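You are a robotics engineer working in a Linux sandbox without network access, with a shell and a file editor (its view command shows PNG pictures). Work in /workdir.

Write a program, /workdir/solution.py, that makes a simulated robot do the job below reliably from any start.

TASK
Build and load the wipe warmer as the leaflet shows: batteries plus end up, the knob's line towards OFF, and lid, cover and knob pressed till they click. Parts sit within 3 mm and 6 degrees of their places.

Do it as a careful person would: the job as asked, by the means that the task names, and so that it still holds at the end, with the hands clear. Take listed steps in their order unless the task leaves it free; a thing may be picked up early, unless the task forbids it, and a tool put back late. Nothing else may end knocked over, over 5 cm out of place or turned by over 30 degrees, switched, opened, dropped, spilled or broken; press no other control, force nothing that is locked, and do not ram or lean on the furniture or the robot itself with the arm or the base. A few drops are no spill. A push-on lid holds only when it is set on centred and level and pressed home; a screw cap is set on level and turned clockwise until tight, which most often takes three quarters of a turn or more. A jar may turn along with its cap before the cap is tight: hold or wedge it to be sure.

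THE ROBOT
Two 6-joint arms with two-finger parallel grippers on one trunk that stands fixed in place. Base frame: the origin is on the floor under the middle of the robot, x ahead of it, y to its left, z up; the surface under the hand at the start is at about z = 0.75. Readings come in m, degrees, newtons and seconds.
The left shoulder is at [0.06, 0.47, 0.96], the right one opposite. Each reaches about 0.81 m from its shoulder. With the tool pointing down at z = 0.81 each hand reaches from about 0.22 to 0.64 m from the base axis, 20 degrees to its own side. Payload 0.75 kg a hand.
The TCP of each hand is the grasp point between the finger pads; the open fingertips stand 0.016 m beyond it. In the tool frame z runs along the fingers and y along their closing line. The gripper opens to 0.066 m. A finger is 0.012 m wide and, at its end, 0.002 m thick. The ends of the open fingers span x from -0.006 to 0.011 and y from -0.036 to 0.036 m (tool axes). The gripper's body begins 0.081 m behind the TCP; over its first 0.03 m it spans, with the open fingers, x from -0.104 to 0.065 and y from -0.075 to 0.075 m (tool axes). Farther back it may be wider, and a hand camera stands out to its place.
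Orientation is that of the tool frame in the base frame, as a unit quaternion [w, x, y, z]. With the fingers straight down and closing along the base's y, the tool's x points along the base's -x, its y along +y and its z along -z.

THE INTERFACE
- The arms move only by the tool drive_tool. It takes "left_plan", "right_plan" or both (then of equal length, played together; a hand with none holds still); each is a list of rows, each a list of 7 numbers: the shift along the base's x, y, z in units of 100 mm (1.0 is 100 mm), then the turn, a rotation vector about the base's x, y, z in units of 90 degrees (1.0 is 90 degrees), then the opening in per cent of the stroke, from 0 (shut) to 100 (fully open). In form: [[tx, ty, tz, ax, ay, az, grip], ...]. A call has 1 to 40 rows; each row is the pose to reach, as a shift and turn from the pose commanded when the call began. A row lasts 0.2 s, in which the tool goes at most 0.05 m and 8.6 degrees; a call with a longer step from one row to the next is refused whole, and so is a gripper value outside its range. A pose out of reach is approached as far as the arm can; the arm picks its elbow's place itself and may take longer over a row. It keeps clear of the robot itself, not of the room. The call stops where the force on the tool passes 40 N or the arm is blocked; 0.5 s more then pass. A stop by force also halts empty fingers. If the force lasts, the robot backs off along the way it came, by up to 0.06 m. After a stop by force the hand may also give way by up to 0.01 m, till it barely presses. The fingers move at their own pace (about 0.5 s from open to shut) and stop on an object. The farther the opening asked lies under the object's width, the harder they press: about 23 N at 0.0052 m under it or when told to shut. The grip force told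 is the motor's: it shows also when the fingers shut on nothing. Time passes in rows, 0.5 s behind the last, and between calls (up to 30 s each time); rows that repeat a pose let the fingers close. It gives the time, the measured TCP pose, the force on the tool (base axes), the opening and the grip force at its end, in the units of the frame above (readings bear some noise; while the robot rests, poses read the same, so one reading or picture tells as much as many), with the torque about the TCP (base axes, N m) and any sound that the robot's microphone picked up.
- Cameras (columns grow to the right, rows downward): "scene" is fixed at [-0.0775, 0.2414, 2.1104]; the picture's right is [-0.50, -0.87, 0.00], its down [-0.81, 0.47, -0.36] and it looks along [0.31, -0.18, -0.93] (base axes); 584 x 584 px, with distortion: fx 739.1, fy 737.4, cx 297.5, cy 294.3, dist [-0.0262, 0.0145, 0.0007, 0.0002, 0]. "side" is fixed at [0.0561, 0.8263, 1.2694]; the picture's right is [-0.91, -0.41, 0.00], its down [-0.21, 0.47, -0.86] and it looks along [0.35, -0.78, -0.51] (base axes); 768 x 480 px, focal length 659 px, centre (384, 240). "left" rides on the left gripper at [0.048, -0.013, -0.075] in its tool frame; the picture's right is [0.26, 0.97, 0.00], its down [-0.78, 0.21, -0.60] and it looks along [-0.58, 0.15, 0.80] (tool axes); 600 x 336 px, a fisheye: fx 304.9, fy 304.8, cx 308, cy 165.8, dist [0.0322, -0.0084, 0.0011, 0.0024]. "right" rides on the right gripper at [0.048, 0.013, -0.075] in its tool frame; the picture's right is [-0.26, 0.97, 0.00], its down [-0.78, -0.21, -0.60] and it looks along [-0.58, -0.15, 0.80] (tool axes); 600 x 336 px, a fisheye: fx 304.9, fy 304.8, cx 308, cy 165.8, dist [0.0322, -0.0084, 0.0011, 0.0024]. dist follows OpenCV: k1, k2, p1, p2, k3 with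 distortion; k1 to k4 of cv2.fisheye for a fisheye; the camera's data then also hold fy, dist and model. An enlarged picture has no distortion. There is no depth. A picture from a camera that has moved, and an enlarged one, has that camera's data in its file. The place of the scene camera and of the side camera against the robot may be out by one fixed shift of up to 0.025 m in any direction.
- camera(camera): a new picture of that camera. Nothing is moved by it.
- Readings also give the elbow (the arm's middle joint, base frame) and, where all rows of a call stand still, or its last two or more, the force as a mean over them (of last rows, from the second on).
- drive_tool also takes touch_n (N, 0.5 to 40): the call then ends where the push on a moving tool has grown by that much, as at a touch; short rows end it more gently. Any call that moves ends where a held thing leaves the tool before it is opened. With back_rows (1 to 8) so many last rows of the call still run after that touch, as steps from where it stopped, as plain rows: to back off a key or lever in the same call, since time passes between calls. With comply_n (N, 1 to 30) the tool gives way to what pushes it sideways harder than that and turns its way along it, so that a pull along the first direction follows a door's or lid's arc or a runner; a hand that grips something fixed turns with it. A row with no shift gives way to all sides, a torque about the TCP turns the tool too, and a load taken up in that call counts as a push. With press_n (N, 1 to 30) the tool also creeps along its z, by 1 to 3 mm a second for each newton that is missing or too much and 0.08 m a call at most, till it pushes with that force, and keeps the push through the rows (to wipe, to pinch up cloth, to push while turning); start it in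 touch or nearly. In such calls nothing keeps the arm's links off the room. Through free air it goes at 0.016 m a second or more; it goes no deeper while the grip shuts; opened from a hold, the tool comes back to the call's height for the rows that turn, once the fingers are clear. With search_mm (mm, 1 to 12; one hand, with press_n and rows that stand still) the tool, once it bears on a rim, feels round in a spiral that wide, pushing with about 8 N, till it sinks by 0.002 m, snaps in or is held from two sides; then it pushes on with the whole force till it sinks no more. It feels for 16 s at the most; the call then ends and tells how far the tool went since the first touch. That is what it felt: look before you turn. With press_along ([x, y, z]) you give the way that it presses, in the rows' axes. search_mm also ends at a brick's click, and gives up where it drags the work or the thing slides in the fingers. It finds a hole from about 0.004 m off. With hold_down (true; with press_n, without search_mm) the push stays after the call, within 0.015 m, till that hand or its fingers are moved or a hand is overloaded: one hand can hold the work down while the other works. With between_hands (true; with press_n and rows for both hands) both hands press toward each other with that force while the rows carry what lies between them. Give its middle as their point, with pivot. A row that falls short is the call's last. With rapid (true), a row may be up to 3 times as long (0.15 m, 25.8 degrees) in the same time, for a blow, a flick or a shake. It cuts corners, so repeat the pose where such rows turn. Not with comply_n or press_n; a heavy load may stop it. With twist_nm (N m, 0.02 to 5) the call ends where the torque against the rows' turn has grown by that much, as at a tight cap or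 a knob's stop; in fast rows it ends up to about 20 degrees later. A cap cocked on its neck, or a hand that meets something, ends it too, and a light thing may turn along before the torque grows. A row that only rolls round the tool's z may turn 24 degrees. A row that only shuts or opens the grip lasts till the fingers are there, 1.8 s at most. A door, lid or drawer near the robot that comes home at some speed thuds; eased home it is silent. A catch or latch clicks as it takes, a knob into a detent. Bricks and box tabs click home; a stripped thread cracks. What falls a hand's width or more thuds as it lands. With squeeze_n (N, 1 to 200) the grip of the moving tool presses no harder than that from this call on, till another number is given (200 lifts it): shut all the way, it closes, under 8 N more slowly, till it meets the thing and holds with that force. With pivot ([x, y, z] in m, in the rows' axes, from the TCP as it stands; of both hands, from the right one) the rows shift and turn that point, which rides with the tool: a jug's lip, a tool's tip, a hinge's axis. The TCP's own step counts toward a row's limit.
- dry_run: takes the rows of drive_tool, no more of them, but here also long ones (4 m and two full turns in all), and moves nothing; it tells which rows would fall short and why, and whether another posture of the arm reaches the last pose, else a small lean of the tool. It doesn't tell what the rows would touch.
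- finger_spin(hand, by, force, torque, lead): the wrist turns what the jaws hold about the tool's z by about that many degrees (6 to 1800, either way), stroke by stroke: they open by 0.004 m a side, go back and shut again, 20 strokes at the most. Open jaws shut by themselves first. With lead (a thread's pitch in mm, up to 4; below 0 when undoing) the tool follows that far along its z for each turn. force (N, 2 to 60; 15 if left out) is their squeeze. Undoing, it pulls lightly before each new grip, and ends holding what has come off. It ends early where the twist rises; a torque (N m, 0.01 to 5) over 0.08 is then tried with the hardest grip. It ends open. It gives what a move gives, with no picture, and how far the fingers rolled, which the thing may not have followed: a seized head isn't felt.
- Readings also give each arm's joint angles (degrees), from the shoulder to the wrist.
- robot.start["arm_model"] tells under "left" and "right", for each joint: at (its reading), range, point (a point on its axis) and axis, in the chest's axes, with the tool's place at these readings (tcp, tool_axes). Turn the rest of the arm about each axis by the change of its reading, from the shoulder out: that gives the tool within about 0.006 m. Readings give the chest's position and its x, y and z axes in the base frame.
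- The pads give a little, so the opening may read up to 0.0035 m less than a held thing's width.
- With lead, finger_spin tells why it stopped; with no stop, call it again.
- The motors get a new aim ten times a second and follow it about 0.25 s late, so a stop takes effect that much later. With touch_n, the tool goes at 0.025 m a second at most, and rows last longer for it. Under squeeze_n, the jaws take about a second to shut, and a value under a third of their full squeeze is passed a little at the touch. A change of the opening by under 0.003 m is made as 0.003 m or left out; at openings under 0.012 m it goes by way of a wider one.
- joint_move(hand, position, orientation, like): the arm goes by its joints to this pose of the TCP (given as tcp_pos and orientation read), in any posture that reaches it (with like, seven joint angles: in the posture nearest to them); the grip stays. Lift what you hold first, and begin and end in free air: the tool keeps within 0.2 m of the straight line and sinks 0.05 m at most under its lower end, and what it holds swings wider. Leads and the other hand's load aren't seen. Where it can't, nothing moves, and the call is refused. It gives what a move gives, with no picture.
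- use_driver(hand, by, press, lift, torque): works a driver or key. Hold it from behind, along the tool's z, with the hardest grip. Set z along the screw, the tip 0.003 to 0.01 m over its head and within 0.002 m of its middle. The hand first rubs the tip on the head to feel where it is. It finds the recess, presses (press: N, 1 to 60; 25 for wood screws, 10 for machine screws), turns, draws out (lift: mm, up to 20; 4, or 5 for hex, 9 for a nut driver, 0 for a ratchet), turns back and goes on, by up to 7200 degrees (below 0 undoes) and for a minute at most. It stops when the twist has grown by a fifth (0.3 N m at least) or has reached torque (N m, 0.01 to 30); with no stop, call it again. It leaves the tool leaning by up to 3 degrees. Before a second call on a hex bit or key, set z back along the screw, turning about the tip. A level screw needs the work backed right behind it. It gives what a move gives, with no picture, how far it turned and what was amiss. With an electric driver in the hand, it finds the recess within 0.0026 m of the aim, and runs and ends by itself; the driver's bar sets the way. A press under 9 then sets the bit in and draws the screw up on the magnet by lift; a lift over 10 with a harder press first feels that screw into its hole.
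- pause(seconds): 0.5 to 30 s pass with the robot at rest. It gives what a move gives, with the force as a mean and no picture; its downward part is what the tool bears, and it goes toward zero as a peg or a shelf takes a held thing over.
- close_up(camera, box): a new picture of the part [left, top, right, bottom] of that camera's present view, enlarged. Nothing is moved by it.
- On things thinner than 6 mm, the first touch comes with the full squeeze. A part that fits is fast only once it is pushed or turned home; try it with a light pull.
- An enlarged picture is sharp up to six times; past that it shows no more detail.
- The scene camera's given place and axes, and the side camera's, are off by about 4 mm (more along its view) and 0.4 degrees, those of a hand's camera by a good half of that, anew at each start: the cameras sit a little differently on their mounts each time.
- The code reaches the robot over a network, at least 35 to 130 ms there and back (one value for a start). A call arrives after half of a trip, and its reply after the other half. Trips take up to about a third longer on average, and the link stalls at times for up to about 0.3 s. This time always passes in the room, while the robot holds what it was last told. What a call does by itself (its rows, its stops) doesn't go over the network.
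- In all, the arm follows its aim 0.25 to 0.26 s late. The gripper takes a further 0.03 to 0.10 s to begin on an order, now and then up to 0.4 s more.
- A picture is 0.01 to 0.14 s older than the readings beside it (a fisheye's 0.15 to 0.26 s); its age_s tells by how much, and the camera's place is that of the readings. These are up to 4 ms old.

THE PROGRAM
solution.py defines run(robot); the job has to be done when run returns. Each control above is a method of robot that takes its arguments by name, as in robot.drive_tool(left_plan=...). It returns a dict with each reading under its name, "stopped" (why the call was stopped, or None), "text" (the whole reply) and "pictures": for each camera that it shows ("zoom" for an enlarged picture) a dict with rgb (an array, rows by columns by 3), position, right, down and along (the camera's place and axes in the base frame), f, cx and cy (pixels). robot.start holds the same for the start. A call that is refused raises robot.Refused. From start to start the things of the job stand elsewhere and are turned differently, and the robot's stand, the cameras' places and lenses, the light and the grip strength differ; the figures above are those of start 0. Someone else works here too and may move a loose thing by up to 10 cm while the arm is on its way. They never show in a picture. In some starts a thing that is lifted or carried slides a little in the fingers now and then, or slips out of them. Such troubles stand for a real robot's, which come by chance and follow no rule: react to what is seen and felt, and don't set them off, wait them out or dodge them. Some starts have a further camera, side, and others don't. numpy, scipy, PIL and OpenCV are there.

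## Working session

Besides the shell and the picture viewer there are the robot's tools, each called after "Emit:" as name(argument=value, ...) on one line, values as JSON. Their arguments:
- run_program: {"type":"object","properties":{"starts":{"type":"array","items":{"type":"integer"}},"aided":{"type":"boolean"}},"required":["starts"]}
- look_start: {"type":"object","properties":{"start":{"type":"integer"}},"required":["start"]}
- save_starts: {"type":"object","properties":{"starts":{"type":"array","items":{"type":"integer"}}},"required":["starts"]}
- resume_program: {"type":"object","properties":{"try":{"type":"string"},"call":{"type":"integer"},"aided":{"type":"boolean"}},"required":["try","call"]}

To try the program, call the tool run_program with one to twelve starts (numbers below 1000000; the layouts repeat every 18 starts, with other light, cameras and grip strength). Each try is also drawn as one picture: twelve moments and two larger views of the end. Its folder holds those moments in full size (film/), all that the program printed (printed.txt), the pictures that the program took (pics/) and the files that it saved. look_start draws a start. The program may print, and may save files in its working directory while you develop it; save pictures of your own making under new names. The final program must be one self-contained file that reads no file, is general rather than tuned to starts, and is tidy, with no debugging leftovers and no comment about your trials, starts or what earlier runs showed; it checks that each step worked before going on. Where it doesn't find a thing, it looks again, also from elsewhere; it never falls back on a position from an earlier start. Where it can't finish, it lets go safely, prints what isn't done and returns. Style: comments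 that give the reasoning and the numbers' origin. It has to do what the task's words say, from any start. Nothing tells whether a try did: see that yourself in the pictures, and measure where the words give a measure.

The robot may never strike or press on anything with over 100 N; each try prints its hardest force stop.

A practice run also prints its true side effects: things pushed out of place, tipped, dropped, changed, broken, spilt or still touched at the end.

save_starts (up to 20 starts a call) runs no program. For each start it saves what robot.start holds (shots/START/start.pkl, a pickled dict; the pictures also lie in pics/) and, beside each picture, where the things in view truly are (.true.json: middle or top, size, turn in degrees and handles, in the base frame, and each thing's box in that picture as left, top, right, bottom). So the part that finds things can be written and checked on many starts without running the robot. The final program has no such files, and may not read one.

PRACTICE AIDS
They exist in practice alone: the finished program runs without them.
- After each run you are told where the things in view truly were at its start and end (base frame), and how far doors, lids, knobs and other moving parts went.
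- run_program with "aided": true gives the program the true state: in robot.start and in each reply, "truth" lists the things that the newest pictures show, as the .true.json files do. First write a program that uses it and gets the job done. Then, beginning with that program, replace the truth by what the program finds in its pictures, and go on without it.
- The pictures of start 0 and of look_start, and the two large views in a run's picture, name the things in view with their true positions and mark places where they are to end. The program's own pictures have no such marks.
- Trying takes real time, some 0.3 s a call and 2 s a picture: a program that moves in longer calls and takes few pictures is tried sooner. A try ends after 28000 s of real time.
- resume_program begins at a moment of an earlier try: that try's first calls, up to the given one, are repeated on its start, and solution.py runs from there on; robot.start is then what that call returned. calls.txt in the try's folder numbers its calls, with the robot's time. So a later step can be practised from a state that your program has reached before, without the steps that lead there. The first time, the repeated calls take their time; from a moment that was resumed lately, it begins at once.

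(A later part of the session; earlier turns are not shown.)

Emit:
run_program(starts=[62,68,56,63], aided=true)

```text
start 62: the program ran to its end; ended at 679 s after 369 calls; force stops 0; side effects: none; picture: runs/014_start62/film.png
truly, at the start (base frame, m): warmer housing middle [0.41, 0.105, 0.788], turned 88.0 degrees; heater plate middle [0.31, 0.468, 0.767], turned -79.0 degrees; twin tub middle [0.447, 0.495, 0.776], turned -79.0 degrees; wipe stack middle [0.335, 0.338, 0.769], turned -79.0 degrees; press plate middle [0.433, -0.281, 0.761], turned -80.0 degrees; wipe stack middle [0.472, 0.365, 0.769], turned -79.0 degrees; press plate middle [0.571, -0.255, 0.761], turned -80.0 degrees; battery middle [0.365, -0.102, 0.779], turned -80.0 degrees; battery middle [0.428, -0.09, 0.779], turned -80.0 degrees; warmer lid middle [0.548, -0.121, 0.77], turned -80.0 degrees; battery cover middle [0.405, -0.158, 0.764], turned -80.0 degrees; heat knob middle [0.417, -0.22, 0.763], turned -80.0 degrees; parts tray middle [0.388, 0.432, 0.757], turned -79.0 degrees; wipe warmer leaflet middle [0.69, 0.185, 0.883], turned -79.0 degrees; parts tray middle [0.486, -0.181, 0.757], turned -80.0 degrees; yellow bottle lid middle [0.816, 0.266, 0.907], turned to -0.0 degrees (shut 0.0, open 150.0)
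truly, at the end (base frame, m): warmer housing middle [0.415, 0.021, 0.788], turned -170.0 degrees; heater plate middle [0.453, 0.028, 0.771], turned 10.0 degrees; twin tub middle [0.453, 0.028, 0.784], turned 10.0 degrees; wipe stack middle [0.419, 0.022, 0.781], turned 9.0 degrees; press plate middle [0.419, 0.023, 0.803], turned 10.0 degrees; wipe stack middle [0.487, 0.033, 0.781], turned 9.0 degrees; press plate middle [0.488, 0.034, 0.803], turned 10.0 degrees; battery middle [0.347, -0.026, 0.803], turned -50.0 degrees; battery middle [0.341, 0.004, 0.803], turned -58.0 degrees; warmer lid middle [0.452, 0.027, 0.824], turned 10.0 degrees; battery cover middle [0.344, -0.011, 0.824], turned 10.0 degrees; heat knob middle [0.335, 0.044, 0.823], turned -171.0 degrees
truly, parts that move: yellow bottle lid turns from 0 (shut) to 150 (open) degrees: -0 at the start, -0 to -0 on the way, -0 at the end; cream bottle lid turns from 0 (shut) to 150 (open) degrees: -0 at the start, -0 to -0 on the way, -0 at the end
The wipe warmer is built and loaded.

start 68: the program ran to its end; ended at 658 s after 341 calls; force stops 0; side effects: none; picture: runs/014_start68/film.png
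truly, at the start (base frame, m): warmer housing middle [0.528, -0.046, 0.788], turned -98.0 degrees; heater plate middle [0.489, 0.31, 0.767], turned -103.0 degrees; twin tub middle [0.628, 0.306, 0.776], turned 163.0 degrees; wipe stack middle [0.459, 0.182, 0.769], turned -103.0 degrees; press plate middle [0.346, -0.399, 0.761], turned -103.0 degrees; wipe stack middle [0.595, 0.149, 0.769], turned -103.0 degrees; press plate middle [0.483, -0.43, 0.761], turned -103.0 degrees; battery middle [0.353, -0.208, 0.779], turned -103.0 degrees; battery middle [0.417, -0.222, 0.779], turned -103.0 degrees; warmer lid middle [0.515, -0.297, 0.77], turned -103.0 degrees; battery cover middle [0.369, -0.275, 0.764], turned -103.0 degrees; heat knob middle [0.355, -0.336, 0.763], turned -103.0 degrees; parts tray middle [0.434, -0.328, 0.757], turned -103.0 degrees; parts tray middle [0.546, 0.245, 0.757], turned -103.0 degrees; wipe warmer leaflet middle [0.746, -0.119, 0.883], turned -101.0 degrees
truly, at the end (base frame, m): warmer housing middle [0.389, -0.035, 0.788], turned -98.0 degrees; heater plate middle [0.395, 0.002, 0.771], turned -98.0 degrees; twin tub middle [0.394, 0.003, 0.784], turned 82.0 degrees; wipe stack middle [0.399, 0.038, 0.781], turned -98.0 degrees; press plate middle [0.398, 0.037, 0.803], turned -98.0 degrees; wipe stack middle [0.389, -0.032, 0.781], turned -98.0 degrees; press plate middle [0.39, -0.032, 0.803], turned -98.0 degrees; battery middle [0.384, -0.11, 0.803], turned -83.0 degrees; battery middle [0.414, -0.115, 0.803], turned -105.0 degrees; warmer lid middle [0.394, 0.002, 0.824], turned -98.0 degrees; battery cover middle [0.399, -0.112, 0.824], turned -98.0 degrees; heat knob middle [0.343, -0.105, 0.823], turned -99.0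 degrees
truly, parts that move: yellow bottle lid turns from 0 (shut) to 150 (open) degrees: -0 at the start, -0 to -0 on the way, -0 at the end; cream bottle lid turns from 0 (shut) to 150 (open) degrees: -0 at the start, -0 to -0 on the way, -0 at the end
Battery, attempt 1: the battery sticks 34 mm over its seat
The wipe warmer is built and loaded.

start 56: the program ran to its end; ended at 757 s after 411 calls; force stops 0; side effects: none; picture: runs/014_start56/film.png
truly, at the start (base frame, m): warmer housing middle [0.458, 0.069, 0.788], turned 38.0 degrees; heater plate middle [0.324, 0.425, 0.767], turned -77.0 degrees; twin tub middle [0.461, 0.456, 0.776], turned -77.0 degrees; wipe stack middle [0.353, 0.296, 0.769], turned -77.0 degrees; press plate middle [0.483, -0.307, 0.761], turned -76.0 degrees; wipe stack middle [0.49, 0.327, 0.769], turned -77.0 degrees; press plate middle [0.619, -0.273, 0.761], turned -76.0 degrees; battery middle [0.403, -0.134, 0.779], turned -76.0 degrees; battery middle [0.466, -0.118, 0.779], turned -76.0 degrees; warmer lid middle [0.587, -0.141, 0.77], turned -76.0 degrees; battery cover middle [0.447, -0.186, 0.764], turned -76.0 degrees; heat knob middle [0.463, -0.248, 0.763], turned -76.0 degrees; parts tray middle [0.529, -0.205, 0.757], turned -76.0 degrees; parts tray middle [0.404, 0.392, 0.757], turned -77.0 degrees
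truly, at the end (base frame, m): warmer housing middle [0.439, -0.007, 0.788], turned -164.0 degrees; heater plate middle [0.476, 0.004, 0.771], turned 16.0 degrees; twin tub middle [0.476, 0.004, 0.784], turned 16.0 degrees; wipe stack middle [0.443, -0.005, 0.781], turned 15.0 degrees; press plate middle [0.51, 0.013, 0.803], turned 16.0 degrees; wipe stack middle [0.511, 0.013, 0.781], turned 16.0 degrees; press plate middle [0.442, -0.007, 0.803], turned 16.0 degrees; battery middle [0.368, -0.033, 0.803], turned -65.0 degrees; battery middle [0.376, -0.061, 0.803], turned -37.0 degrees; warmer lid middle [0.476, 0.004, 0.824], turned 16.0 degrees; battery cover middle [0.373, -0.047, 0.824], turned 16.0 degrees; heat knob middle [0.357, 0.007, 0.823], turned -165.0 degrees
truly, parts that move: yellow bottle lid turns from 0 (shut) to 150 (open) degrees: -0 at the start, -0 to -0 on the way, -0 at the end; cream bottle lid turns from 0 (shut) to 150 (open) degrees: -0 at the start, -0 to -0 on the way, -0 at the end
The wipe warmer is built and loaded.

start 63: the program ran to its end; ended at 701 s after 371 calls; force stops 0; side effects: none; picture: runs/014_start63/film.png
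truly, at the start (base frame, m): warmer housing middle [0.385, 0.075, 0.788], turned 48.0 degrees; heater plate middle [0.271, 0.429, 0.767], turned -78.0 degrees; twin tub middle [0.408, 0.459, 0.776], turned -78.0 degrees; wipe stack middle [0.299, 0.3, 0.769], turned -78.0 degrees; press plate middle [0.427, -0.326, 0.761], turned -79.0 degrees; wipe stack middle [0.436, 0.329, 0.769], turned -78.0 degrees; press plate middle [0.564, -0.298, 0.761], turned -79.0 degrees; battery middle [0.356, -0.148, 0.779], turned -79.0 degrees; battery middle [0.42, -0.135, 0.779], turned -79.0 degrees; warmer lid middle [0.54, -0.165, 0.77], turned -79.0 degrees; battery cover middle [0.397, -0.203, 0.764], turned -79.0 degrees; heat knob middle [0.41, -0.265, 0.763], turned -79.0 degrees; parts tray middle [0.478, -0.226, 0.757], turned -79.0 degrees; parts tray middle [0.35, 0.395, 0.757], turned -78.0 degrees; wipe warmer leaflet middle [0.673, 0.154, 0.883], turned -79.0 degrees
truly, at the end (base frame, m): warmer housing middle [0.336, 0.038, 0.788], turned -77.0 degrees; heater plate middle [0.327, 0.075, 0.771], turned 103.0 degrees; twin tub middle [0.327, 0.075, 0.784], turned 103.0 degrees; wipe stack middle [0.334, 0.042, 0.781], turned 104.0 degrees; press plate middle [0.335, 0.04, 0.803], turned 103.0 degrees; wipe stack middle [0.319, 0.109, 0.781], turned 104.0 degrees; press plate middle [0.318, 0.109, 0.803], turned -76.0 degrees; battery middle [0.387, -0.027, 0.803], turned -67.0 degrees; battery middle [0.358, -0.034, 0.803], turned -94.0 degrees; warmer lid middle [0.328, 0.075, 0.824], turned -77.0 degrees; battery cover middle [0.372, -0.03, 0.824], turned -77.0 degrees; heat knob middle [0.318, -0.043, 0.823], turned -77.0 degrees
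truly, parts that move: yellow bottle lid turns from 0 (shut) to 150 (open) degrees: -0 at the start, -0 to -0 on the way, -0 at the end
The wipe warmer is built and loaded.
```

```bash
cd /workdir; for s in 62 56 63 68; do echo "#### $s"; grep -E "slide|haul|=====|PRINT|real|!!" runs/014_start$s/log.txt | cut -c1-220; done
```

```text
#### 62
c25 69s ===== heater plate left 0.09 0.00 5
c44 120s ===== twin tub left 0.09 0.00 15.20
c64 159s ===== wipe stack left 0.72 0.00 53
c88 202s ===== wipe stack left 0.68 0.00 53
c111 243s ===== press plate right 1.35 10.00 44
c136 292s == slide left [75. 20. 65.5] 0.00 [ 0. -90. 0. 0. 0. 100.]
c144 323s haul 28 [405.4 106.5] 91.68 [-5.3 6.3 1.3] 0.68 35.80 [11.4 -9.8 0.9] [-0. -0.9 0.7 -0.1 1.1 -0.7]
c146 325s haul 27 [390.6 119.3] 98.24 [-0.6 3.6 -0.3] 0.11 35.80 [ 10.8 -11.3 -0.2] [ 0.3 -1.3 1.4 0. 0.5 -0.7]
c148 328s haul 25 [371.2 133.2] 107.36 [-1.1 -0.4 0.6] 0.35 35.80 [ 9.9 -10.2 -0.1] [ 0.1 -1.2 1.1 -0. 0.6 -1.2]
c150 330s haul 24 [370.9 133.7] 107.55 [ 19.1 -10.9 0.4] 0.59 35.80 [-14.3 11.1 10.7] [ 0.8 0.2 -1.6 0.3 -1.2 -0.7]
c152 332s haul 24 [386.7 122.8] 108.36 [ 3.4 -0. -0.4] 0.44 35.80 [-12.8 8.4 8.9] [ 1.1 -0. -1.7 0.3 -1.6 0.1]
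c154 334s haul 22 [402.8 123.3] 105.30 [7.3 9.5 2.7] 1.29 35.80 [-11.7 4.3 2.5] [ 2.2 -0.4 -1.3 0.2 -1.1 -0.6]
c156 336s haul 21 [427.3 119.5] 107.00 [2.7 3.4 1. ] 1.95 36.00 [-10.7 2.5 0.3] [ 2.3 -0.7 -1.2 0.3 -0.6 -0.6]
c158 338s haul 20 [430.6 129.3] 107.67 [-0.6 13.5 0.3] 1.55 35.80 [ 0.6 -11.4 -0.8] [ 3.1 -1.5 0. 0.8 0.3 -0.5]
c160 341s haul 18 [425.7 153.6] 118.52 [-15.6 -10.7 -0.5] 1.75 36.00 [ 7.8 -8.2 -6.5] [ 0.5 -2.1 0.9 -0. 0.3 -1.5]
c162 343s haul 17 [414.1 148.7] 126.18 [ -4. -15.9 -3.2] 0.81 35.80 [-0.4 4.1 -8.1] [-0.9 -1.3 -0.5 -0.3 0.1 -0.3]
c164 345s haul 16 [408.3 143.8] 130.11 [ -8.2 -10.9 -2.1] 0.19 35.80 [ 4.1 4.9 -1.8] [-2.1 -1.5 -0.2 -0.8 -0.8 0.3]
c166 348s haul 15 [399.7 133. ] 134.85 [ 0.4 -10.1 -1.9] -0.64 35.80 [-2.6 11.6 -3.9] [-2.4 -0.6 -1.6 -0.7 -0.5 0.8]
c168 350s haul 14 [408.9 115. ] 132.66 [11.2 7.8 0.3] -1.39 35.80 [-7.6 11.8 0.3] [-0.5 -0.7 -1.5 -0. -1. 0.9]
c170 352s haul 13 [407.7 119.8] 130.87 [ 2.4 23.1 2.1] -1.41 35.80 [ 3. -11. -5.] [ 1.3 -1.9 0.5 0.8 0.1 -0. ]
c172 354s haul 13 [405.6 132. ] 128.90 [ 4.4 10.8 4.1] 0.49 35.80 [ 3.4 -11.5 -5.7] [ 2.1 -1.9 0.5 0.6 0.8 -1.2]
c174 357s haul 11 [405.6 132.4] 139.55 [ 4.5 -9.5 3.4] 3.47 36.40 [-7.3 3.8 -3.4] [ 1.3 -0.9 -1. -0.2 -0.4 -1.7]
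c176 359s haul 10 [420.3 121.7] 149.04 [-0.2 -8.9 -1.1] 3.82 36.40 [-10.7 11. 4.8] [ 0.6 -0.6 -1.5 -0. -1.2 -0.7]
c178 361s haul 9 [423.9 110.7] 155.41 [-3.9 -7.9 -2.4] 1.64 36.00 [-8.9 12.5 3.5] [ 0. -0.4 -1.5 0. -1.1 -1. ]
c180 363s haul 8 [424.7 102.2] 159.79 [-4.7 -9.4 -1.8] 0.55 35.80 [-9.4 13.9 4.3] [-0.8 -0.3 -1.8 0. -1.1 -0.9]
c182 366s haul 7 [429. 85.5] 165.04 [ 1.1 -2.7 -2.1] -0.54 35.80 [-8.6 13.3 3.1] [-0.5 -0.4 -1.5 0.1 -1. 0.3]
c184 368s haul 5 [432.3 67.8] 172.38 [-2.2 -5. 0.6] -0.31 35.80 [-8.3 14.1 1.8] [-0.7 -0.4 -1.7 -0.1 -1. -0.3]
c186 370s haul 4 [431. 55.7] 177.85 [-1. -2.8 0.1] -0.35 35.80 [-6.8 13.5 2.5] [-0.6 -0.5 -1.6 -0.3 -0.7 -0.3]
c188 372s haul 3 [430.2 48.5] -177.97 [-10.2 -5.7 0.9] 0.49 35.80 [-2.6 13.7 1.8] [-1.5 -0.6 -1.4 -0.6 -0.2 -1.2]
c190 374s haul 2 [426.7 34. ] -170.42 [ -6.6 -11.2 -1.6] 0.16 35.80 [-2.9 14.9 -0.8] [-2.3 -0.5 -1.9 -0.8 0.2 -0.7]
c192 376s haul 1 [426.4 32. ] -169.55 [-16.3 -19.1 -2.5] 0.09 35.80 [-0.7 18.8 0.8] [-4.1 -0.6 -1.7 -1.3 -0.4 -0. ]
c194 378s haul 1 [423.4 28.1] -169.43 [-13.4 -15.3 -2.6] -0.23 35.80 [ 6.6 12.9 2.5] [-5.2 -1.2 -0.9 -1.8 -1.1 0.8]
c198 381s haul 1 [403.5 5.8] -173.27 [6.5 7.1 1.2] -0.58 35.80 [ 9.1 -2.6 0.8] [-3.6 -1.5 -0.3 -1.5 -0.3 0.2]
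c200 384s haul 1 [403.6 5.9] -173.32 [6.5 7. 1.3] -0.53 35.80 [ 9.5 -3.3 -1.9] [-2.2 -1.4 -0.5 -1.3 0.9 -0. ]
c202 385s haul 1 [400.8 7.5] -174.11 [9.3 5.4 2.1] 0.02 35.80 [ 6.6 -6. -3.5] [-0.8 -1.4 -0.6 -0.9 1.1 -0.5]
c204 387s haul 1 [400.2 8.2] -174.19 [9.8 4.7 2.2] 0.19 35.80 [ 0. 0.7 -6.2] [ 0.4 -1.3 -0.8 -0.6 0.9 -1.3]
c206 389s haul 1 [400.3 8.1] -174.43 [9.7 4.7 2.4] 0.71 35.80 [-3.1 3.6 -6.7] [ 1.5 -1.3 -0.9 -0.2 0.6 -2.1]
c208 391s haul 1 [400.5 7.9] -174.22 [9.6 4.9 2.2] 1.79 36.00 [-5.4 3.2 -5.5] [ 2.3 -1.2 -1. 0.3 0.3 -2. ]
c210 393s haul 1 [401.7 8.4] -173.70 [8.4 4.4 1.7] 2.65 36.20 [-7.9 3.7 -3.7] [ 3. -1.2 -0.9 0.6 0.2 -1.8]
c214 396s haul 1 [413.5 20.2] -170.57 [-3.5 -7.3 -1.5] 2.73 36.20 [-9.5 6.4 -4.6] [ 2.1 -1.4 -0.6 0.9 -0.2 -0.8]
c220 404s ===== press plate right 1.45 10.00 22
c240 447s ===== lid right 3.63 20.00 12
   !! 260 ['heard: snap']
c266 500s ===== battery right 0.35 0.00 26
c290 540s ===== battery right 0.33 0.00 26
c312 577s ===== battery cover right 0.11 0.00 43
   !! 339 ['heard: snap']
c345 633s ===== knob right 1.08 5.00 27
   !! 361 ['heard: snap']
PRINT The wipe warmer is built and loaded.
real 929.9273052215576
#### 56
c25 74s ===== heater plate left 0.13 0.00 5
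c49 133s ===== twin tub left 0.15 5.00 15.20
c69 171s ===== wipe stack left 0.68 0.00 53
c94 218s ===== wipe stack left 0.78 0.00 53
c116 259s ===== press plate right 1.08 10.00 44
c137 304s == slide left [75. 20. 65.5] 0.00 [-10. -40. 0. 0. 0. 135.]
c145 331s haul 35 [456.3 77.4] 43.51 [13.9 21.8 4.4] 1.24 35.90 [ 9.9 -12.9 3.8] [ 2.5 -1. 0.7 0.5 0.6 -1. ]
c147 333s haul 35 [455.3 81.7] 45.78 [14.9 17.5 2.2] 1.51 35.90 [ 4.8 -14.7 3.1] [ 4.3 -0.7 0.1 1.2 1.1 -1. ]
c149 335s haul 35 [455.7 82.8] 46.44 [14.5 16.4 1.5] 1.42 35.90 [ -5. -12.5 3.7] [ 5.8 -0.3 -0.4 2. 1.3 -0.8]
c151 337s haul 35 [471.1 102.9] 49.27 [-0.9 -3.7 -1.3] 1.20 35.90 [ -3. -10.6 6.5] [ 4.5 -0. -0.9 2.5 0.7 -0.5]
c153 340s haul 32 [471.1 105. ] 51.17 [-10.9 -15.8 6.8] 8.60 38.10 [ 7.7 -11.8 5. ] [ 2.2 -0.4 0. 0.9 1.2 -1.2]
c155 342s haul 32 [469.8 105.8] 51.86 [ -9.6 -16.6 6.1] 15.19 40.30 [ 6.4 -3.2 4.1] [ 0.2 -0.7 0.6 -0.7 0.6 -1.9]
c157 344s haul 32 [470.2 106.1] 51.96 [-10. -16.9 6. ] 21.41 42.90 [8.8 2.3 8.1] [-1.7 -0.5 0.3 -2. 0.4 -2.8]
c159 346s haul 32 [471. 91.6] 60.53 [-10.8 -2.4 -2.6] 19.35 42.20 [3.3 5.4 5.8] [-2.2 -0.3 -0.1 -1.8 -0.2 -1.3]
c161 349s haul 29 [463.4 93.8] 67.11 [-3.2 15.4 0.8] 18.45 41.40 [ 9.8 -3.1 5.7] [-0.9 -0.8 0.6 -1. 0.2 -2. ]
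c163 350s haul 26 [455.9 96.4] 75.49 [ 4.3 12.8 2.4] 18.63 41.80 [ 5. -4.2 5.9] [ 0.6 -1.1 0.6 -0.3 0. -3. ]
c165 352s haul 24 [458.5 94.8] 85.83 [-8.3 -5.6 2.1] 21.20 42.90 [ 6.2 -1.9 3.9] [ 0. -1. 0. -0.9 0.2 -2.4]
c167 354s haul 21 [445.5 96.3] 96.75 [-5.3 2.8 1.2] 21.29 42.50 [ 7.7 -6.8 1.4] [ 0.3 -1.3 0.1 -0.3 0.5 -1.9]
c169 356s haul 20 [435.2 106.5] 105.35 [-5. 2.6 -2.4] 17.72 41.40 [ 7.3 -10.1 -2.5] [ 1.2 -1.5 0.1 0.3 0.5 -1.1]
c171 359s haul 17 [461.2 104.3] 117.38 [ -1. -15.1 -9.5] 7.90 37.70 [-11.3 5.6 -0.2] [ 1.6 -0.5 -2.1 0.4 0. -0.9]
c173 367s haul 14 [458.6 110.2] 118.93 [-18.4 -1. -1. ] 7.57 37.70 [10.4 -9.7 0.1] [ 0.6 -1.8 0. 0.2 0.5 -0.8]
c175 370s haul 13 [452.4 111.5] 123.80 [-12.2 -12.3 -0.9] 7.28 37.40 [ 9. -4.5 0.5] [-0.4 -1.7 -0.5 -0.8 1.2 -0.6]
c179 373s haul 12 [437.8 108.4] 131.31 [-7.6 -9.2 -3.4] 4.22 36.60 [ 6.9 -3.9 -0.8] [-0.8 -1.9 -0.1 -0.5 0.5 -0.7]
c181 375s haul 11 [430.3 103.4] 136.25 [ -0.1 -14.2 -3.3] 0.99 35.90 [-1.3 5.5 0.3] [-0.8 -1. -1.6 -0.3 0.4 -0.7]
c183 378s haul 10 [442. 92.7] 134.90 [ 8.2 -3.5 -2. ] -0.24 35.90 [-11.8 10.6 0.7] [ 0.5 -0.8 -1.9 0.3 -0.9 1. ]
c185 380s haul 6 [451.3 77.3] 144.49 [-1.1 1.9 3.4] 0.81 35.90 [-10.4 9.4 -0.7] [ 0.6 -0.9 -1.6 0.1 -0.6 -1.2]
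c187 382s haul 4 [456.2 59. ] 156.44 [4. 0.1 1.5] 1.37 35.90 [-9.6 7.8 -0.4] [ 1.2 -0.6 -2. 0.3 -0.2 -1.5]
c189 384s haul 2 [458.1 45.3] 166.39 [-7.9 -6.1 1.5] 2.89 36.30 [-6.5 8.7 -1.3] [ 0.4 -0.7 -1.5 -0.1 -0. -1.9]
c191 386s haul 1 [458.5 39.4] 170.96 [ -8.3 -10.2 2. ] 5.53 37.00 [-4.2 9.6 -0.6] [-0.4 -0.4 -2. -0.6 0.2 -1.7]
c193 387s haul 1 [458. 38.5] 172.00 [-7.8 -9.3 0.9] 6.82 37.40 [ 0.7 7.1 -0.5] [-1.1 -0.4 -1.6 -0.9 0.2 -1.8]
c195 388s haul 1 [457.8 38.3] 172.32 [-7.6 -9.1 0.6] 7.56 37.40 [4.8 5.7 1. ] [-1.6 -0.6 -1.2 -1.3 0.2 -1.9]
c197 390s haul 1 [457.7 38.5] 172.60 [-7.5 -9.3 0.3] 8.21 37.70 [ 8. -1.6 4.7] [-2. -0.7 -0.9 -1.6 0.3 -1.9]
c199 391s haul 1 [457.7 38.5] 172.58 [-7.5 -9.3 0.3] 8.91 37.70 [10.9 -1.6 2.7] [-2.4 -0.8 -0.6 -1.8 0.4 -1.8]
c201 392s haul 1 [457.7 38.6] 172.55 [-7.5 -9.4 0.4] 9.53 38.10 [11.8 -3.8 2.8] [-2.8 -0.6 -0.8 -2. 1.1 -1.9]
c203 393s haul 1 [456.7 39. ] 172.93 [-6.5 -9.8 -0. ] 9.81 38.10 [15.4 -6. 2.3] [-3. -0.4 -1.1 -2. 1.7 -1.9]
c205 394s haul 1 [452.2 39.8] 173.86 [ -2. -10.6 -0.9] 9.72 38.10 [10.5 1.2 4.6] [-2.9 -0.2 -1.4 -1.9 1.7 -1. ]
c207 395s haul 1 [451.9 39.8] 173.88 [ -1.7 -10.6 -1. ] 9.68 38.10 [5.6 4.8 0.6] [-2.8 -0. -1.7 -1.8 1.6 -0.2]
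c209 396s haul 1 [451.9 39.6] 173.76 [ -1.7 -10.4 -0.8] 9.11 38.10 [ 3.4 7.9 -0.1] [-2.7 -0.2 -1.2 -1.6 0.8 -0.1]
c211 397s haul 1 [451.9 39.4] 173.72 [ -1.7 -10.3 -0.8] 8.55 37.70 [3.8 7.4 0.9] [-2.7 -0.4 -0.7 -1.5 0.1 -0. ]
c213 398s haul 1 [452. 39.6] 173.85 [ -1.8 -10.4 -0.9] 7.72 37.70 [7. 0.8 8. ] [-2.6 -0.5 -0.5 -1.4 -0.3 -0.1]
c215 399s haul 1 [451.6 39.6] 173.89 [ -1.4 -10.4 -1. ] 7.11 37.40 [6.1 1.9 7.6] [-2.5 -0.5 -0.5 -1.3 -0.5 0.1]
c217 400s haul 1 [451.6 39.6] 173.89 [ -1.4 -10.4 -1. ] 6.20 37.00 [5. 4. 6.1] [-2.4 -0.5 -0.5 -1.1 -0.5 -0. ]
c219 402s haul 1 [451.6 39.6] 173.90 [ -1.4 -10.4 -1. ] 5.55 37.00 [5.3 2.5 7.4] [-2.3 -0.5 -0.5 -1. -0.5 0.2]
c221 404s haul 1 [451.6 39.7] 173.93 [ -1.4 -10.6 -1. ] 4.41 36.60 [4.2 2.8 6. ] [-2.2 -0.3 -0.8 -0.8 -0.1 -0.1]
c223 406s haul 1 [451.6 39.8] 173.85 [ -1.4 -10.6 -0.9] 3.79 36.60 [3.1 4.4 5.4] [-2.1 -0.1 -1.1 -0.7 0.4 0.1]
c225 408s haul 1 [451.5 39.8] 173.87 [ -1.3 -10.6 -0.9] 3.31 36.30 [0.6 5.5 2.1] [-1.9 0. -1.3 -0.7 0.6 0.5]
c227 409s haul 1 [451.4 39.7] 173.86 [ -1.2 -10.5 -0.9] 2.22 36.30 [1.3 6.9 3.1] [-1.8 0.1 -1.4 -0.7 0.8 0.2]
c229 411s haul 1 [451.4 39.7] 173.87 [ -1.2 -10.5 -0.9] 1.22 35.90 [1.3 5.6 2.3] [-1.7 0.2 -1.6 -0.7 1. 0.1]
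c231 413s haul 1 [451.4 39.8] 173.93 [ -1.2 -10.6 -1. ] 0.76 35.90 [2. 6.9 3.7] [-1.6 -0. -1.1 -0.7 0.5 0.6]
c237 422s == slide right [75. 19.2 65.6] 15.00 [-10. -50. 0. 0. 0. 20.]
c245 450s haul 5 [450.1 40.3] 174.08 [10.2 -9.8 4.1] 3.68 36.60 [ 2.9 11.6 3.1] [-1.5 -1.1 0.6 -0.7 0.6 -1.9]
c247 453s haul 4 [450.3 28.7] -177.77 [ 9.9 -8.2 0.9] 5.94 37.00 [-1.6 10.6 5. ] [-2.4 -1.2 0.9 -1.2 0.1 -1.3]
c249 455s haul 3 [450.4 14.7] -169.64 [-0.2 -4.2 -2.2] 4.09 36.60 [ 3.2 13.2 4.1] [-2. -1. 0.7 -1.1 0.3 -0.6]
c251 463s haul 1 [444.7 -1.1] -162.55 [-4.4 -8.3 -4.3] -0.22 35.90 [ 8.9 15.5 2.1] [-1.3 -1.3 1.4 -0.4 0.6 -0.2]
c253 471s haul 1 [443.7 -6.7] -164.08 [-3.4 -2.8 -2.8] -1.93 36.30 [ 9.2 12.2 2.6] [-0.5 -1. 1.1 0. 0.8 1.5]
c259 480s ===== press plate right 1.72 15.00 22
c282 521s ===== lid right 4.56 20.59 12
   !! 306 ['heard: snap']
c312 580s ===== battery right 0.33 0.00 26
c339 625s ===== battery right 0.34 0.00 26
c362 664s ===== battery cover right 0.13 0.00 43
   !! 377 ['heard: snap']
c383 701s ===== knob right 0.75 0.00 27
   !! 403 ['heard: snap']
PRINT The wipe warmer is built and loaded.
real 1040.6709971427917
#### 63
c25 72s ===== heater plate left 0.02 0.00 5
c46 126s ===== twin tub left 0.01 0.00 15.20
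c67 167s ===== wipe stack left 0.61 0.00 53
c93 213s ===== wipe stack left 0.64 0.00 53
c115 256s ===== press plate right 0.29 0.00 22
c137 305s ===== press plate right 2.34 15.00 44
c157 344s == slide left [75. 20. 65.5] 0.00 [ -50. -40. 0. -0. -0. -125.]
c165 372s haul 32 [382.5 79.1] 49.58 [ 9.7 28.7 -5.4] -5.64 37.00 [ 1.9 -12.7 4.3] [ 2.9 -0.8 0.5 1.8 0.4 1.8]
c169 376s haul 32 [385.2 108.6] 40.69 [ 7. -0.7 3.5] -3.94 36.60 [ -1.7 -10.2 5.2] [ 3. -0.8 0.5 1.5 -0.2 0.3]
c171 379s haul 31 [387. 119.] 41.66 [5.2 8.8 2.5] -2.49 36.30 [ 2.1 -14.7 3.4] [ 3.7 -1. 1. 1.8 0.1 -0. ]
c173 381s haul 29 [403.8 137.9] 33.17 [ 8.4 -10.1 1. ] -0.67 36.00 [-14.9 -0.1 7.4] [ 2.9 -0.1 -0.9 1.7 -0.7 0.3]
c175 384s haul 28 [418.6 136.3] 28.80 [ 3.5 -8.4 0.4] 0.02 36.00 [-19.5 7.5 10.1] [ 2.2 0.1 -1.6 0.9 -1.6 0.4]
c177 386s haul 27 [429.8 131.1] 24.86 [ -7.6 -13.3 -0.7] 0.08 36.00 [-19.2 12.8 8.8] [ 0.5 -0.1 -1.6 0.1 -1.7 -0.1]
c179 389s haul 26 [436.5 124.8] 21.06 [-14.3 -16.9 -1.9] 0.05 36.00 [-11.8 14.1 5.5] [-1.8 -0.3 -1.6 -0.6 -1.3 -0.2]
c181 392s haul 26 [436.7 124.2] 21.03 [-14.5 -16.3 -1.8] 0.05 35.60 [-6. 15.8 5.7] [-3.8 -0.5 -1.4 -1.3 -1. -0.3]
c185 395s haul 26 [420.3 102.6] 18.12 [1.9 5.3 1.1] -0.00 35.60 [-1. 10.6 -2.5] [-2.7 -1. -0.8 -1.6 -0.4 -0.5]
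c187 398s haul 24 [418. 104.6] 19.37 [ 4.2 23.3 -0.2] -0.69 36.00 [14.7 -9.4 -1.2] [-0.5 -1.9 0.7 -0.5 0.8 0.6]
c191 402s haul 24 [415.1 110.2] 21.36 [ 7.1 17.6 -2.2] -3.51 36.30 [ 7.7 -9.7 -2.6] [ 0.9 -1.8 0.5 0.7 1.2 0.8]
c193 404s haul 22 [413.8 126.6] 15.82 [18.4 11.2 -1.6] -6.09 37.30 [-11.6 -0.4 -1.3] [ 2.5 -0.9 -1.2 1.1 -0.1 1.3]
c195 406s haul 22 [425.3 133.2] 12.61 [6.9 4.7 1.6] -5.75 37.00 [-11.2 0.5 0. ] [ 2.9 -0.9 -1.1 1.3 -0.9 0.5]
c197 409s haul 20 [428.4 134.9] 9.00 [-16.2 -17. -4.8] -6.57 37.30 [-12.4 7.9 -1.3] [-0.3 -0.4 -1.9 0.6 -0.6 1.7]
c199 412s haul 20 [429.5 131.1] 6.25 [-17.3 -13.2 -2.1] -7.28 37.60 [-6.2 9.5 -0.1] [-2.4 -1. -0.7 -0.7 -0.8 1.2]
c201 414s haul 20 [429.2 129.7] 5.82 [-17. -11.8 -1.6] -7.28 37.60 [10.3 1.9 3.7] [-4.1 -1.4 0.2 -1.7 -0.5 1.1]
c205 418s haul 20 [409.3 115.6] -0.15 [2.9 2.3 4.3] -4.23 36.60 [13.6 -2.3 -1.2] [-3. -1.6 0.5 -1.6 0.3 0.4]
c207 421s haul 19 [407.2 117.2] 0.43 [15. 10.6 3.8] -2.66 36.30 [ 1.6 3.7 -4.3] [-0.9 -1.1 -0.3 -0.8 0.8 -0.2]
c209 423s haul 19 [406.6 118.5] 0.80 [15.6 9.4 3.4] -1.18 36.00 [-1.8 -0.5 -3.4] [ 0.9 -0.7 -1. 0.2 0.7 -0.7]
c211 426s haul 19 [406.7 118.9] 0.98 [15.5 9. 3.2] -0.04 36.00 [-10. 0.3 1. ] [ 2.4 -0.6 -1.1 1. -0.1 -1.3]
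c213 428s haul 16 [426.3 118. ] -6.32 [ -4.1 -10.2 -4.5] -0.79 36.00 [-18.1 11.4 5.7] [ 0.8 -0.3 -1.7 0.5 -1.1 1.2]
c215 431s haul 15 [434.5 110.7] -13.40 [-12.3 -12.9 -2.4] -1.83 36.00 [-15. 14.9 3.5] [-1.1 -0.4 -1.5 -0.2 -0.9 0.8]
c217 434s haul 14 [435.6 100.8] -18.90 [-13.4 -12.9 -1.9] -2.04 36.30 [-8. 13.9 0.1] [-2.7 -0.6 -1.3 -1.1 -0.4 0.9]
c221 438s haul 14 [430.4 95.4] -22.14 [-8.2 -7.6 1.3] -0.67 35.60 [-1.3 9.8 -3.2] [-3.1 -1.2 -0.2 -1.6 -0.3 0.2]
c223 440s haul 13 [407.2 88.6] -26.62 [-5. -0.7 0.8] -0.10 36.00 [14.7 -5.3 0.5] [-3. -1.4 0. -1.4 0.9 -0.3]
c225 443s haul 10 [381.2 83.5] -34.84 [ 1. 4.4 -1. ] -0.37 36.00 [ 17. -11.4 -0.5] [-2.4 -1.8 0.6 -1.1 1. 0.7]
c227 445s haul 8 [366.8 70.4] -45.61 [15.4 -2.5 -0.2] -0.81 36.00 [-6.8 11.9 -1.1] [-1.3 -0.6 -1.9 -0.5 -0. 1.3]
c229 448s haul 4 [360. 55.7] -56.77 [ 2.2 2.2 -4.1] -4.75 37.00 [-1. 2.9 1.8] [-1.1 -1.1 -0.9 -0.6 -0.5 1.3]
c233 452s haul 2 [349.6 46.1] -64.68 [-7.4 1.8 -6.1] -10.84 38.60 [ 8.6 -11.2 1.3] [-1.6 -1.6 -0.1 -0.8 0.4 0.7]
c235 455s haul 1 [333.9 40.1] -74.94 [-1.7 -2.2 -0.9] -11.87 38.90 [ 0.4 5.1 -4.3] [-1.2 -1.1 -1.1 -0.2 0.7 0.6]
c241 464s ===== lid right 1.60 15.00 12
   !! 259 ['heard: snap']
c265 515s ===== battery right 0.33 0.00 26
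c287 554s ===== battery right 0.37 0.00 26
c309 593s ===== battery cover right 0.10 0.00 43
   !! 340 ['heard: snap']
c346 655s ===== knob right 0.09 0.00 27
   !! 363 ['heard: snap']
PRINT The wipe warmer is built and loaded.
real 966.0326011180878
#### 68
c25 64s == slide right [ -3.7 -53.8 53.1] 15.00 [-140. 10. 0. 0. 0. 0.]
c32 100s haul 7 [516.1 -56.4] -99.16 [-21.5 9.5 0.6] -0.43 8.60 [12.8 7.3 3.2] [ 2. -1.2 1. 0.3 0.6 0.9]
c34 102s haul 7 [506.3 -58.1] -100.01 [-11.7 11.1 1.5] -0.49 8.60 [13.9 4.1 2.7] [ 3.1 -0.9 0.5 0.9 1.2 0.4]
c36 104s haul 6 [483.8 -56.2] -100.04 [-9.2 9.3 1.5] -0.04 8.60 [13.1 0.7 4.7] [ 3.9 -1. 1. 1.6 0.4 -0.1]
c38 106s haul 5 [462.3 -53.5] -100.24 [-7.7 6.5 1.7] 0.17 8.60 [13.6 0.8 5.1] [ 4.4 -0.9 1. 1.5 0.5 -0.6]
c40 107s haul 4 [432.4 -37.1] -97.55 [ 2.2 0.1 -1. ] -0.18 8.40 [10.6 -0.7 6.2] [ 3.8 -0.5 0.2 1.5 0.6 -0. ]
c42 109s haul 2 [407.8 -36.8] -98.83 [-3.2 -0.2 0.3] 0.07 8.60 [13.6 1.7 5.2] [ 3.8 -0.8 0.8 1.3 0.3 0.2]
c44 110s haul 1 [396.4 -36.3] -98.42 [-1.8 -0.6 -0.1] -0.04 8.60 [12.2 3. 4.1] [ 3.6 -0.9 0.8 1. 0.5 0.5]
c50 118s ===== heater plate left 0.33 5.00 5
c71 161s ===== twin tub left 2.37 5.00 15.20
c90 198s ===== wipe stack left 0.67 0.00 53
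c112 236s ===== wipe stack left 2.55 15.00 53
c138 284s ===== press plate right 1.48 10.00 44
c162 332s ===== press plate right 0.16 0.00 22
c182 370s ===== lid right 0.69 5.00 12
   !! 205 ['heard: snap']
c211 419s ===== battery right 0.32 0.00 26
c235 460s ===== battery right 0.34 0.00 26
PRINT Battery, attempt 1: the battery sticks 34 mm over its seat
c265 512s ===== battery right 0.34 0.00 26
c287 568s ===== battery cover right 0.19 0.00 43
   !! 305 ['heard: snap']
c311 606s ===== knob right 0.17 0.00 27
   !! 333 ['heard: snap']
PRINT The wipe warmer is built and loaded.
real 819.0136196613312
```

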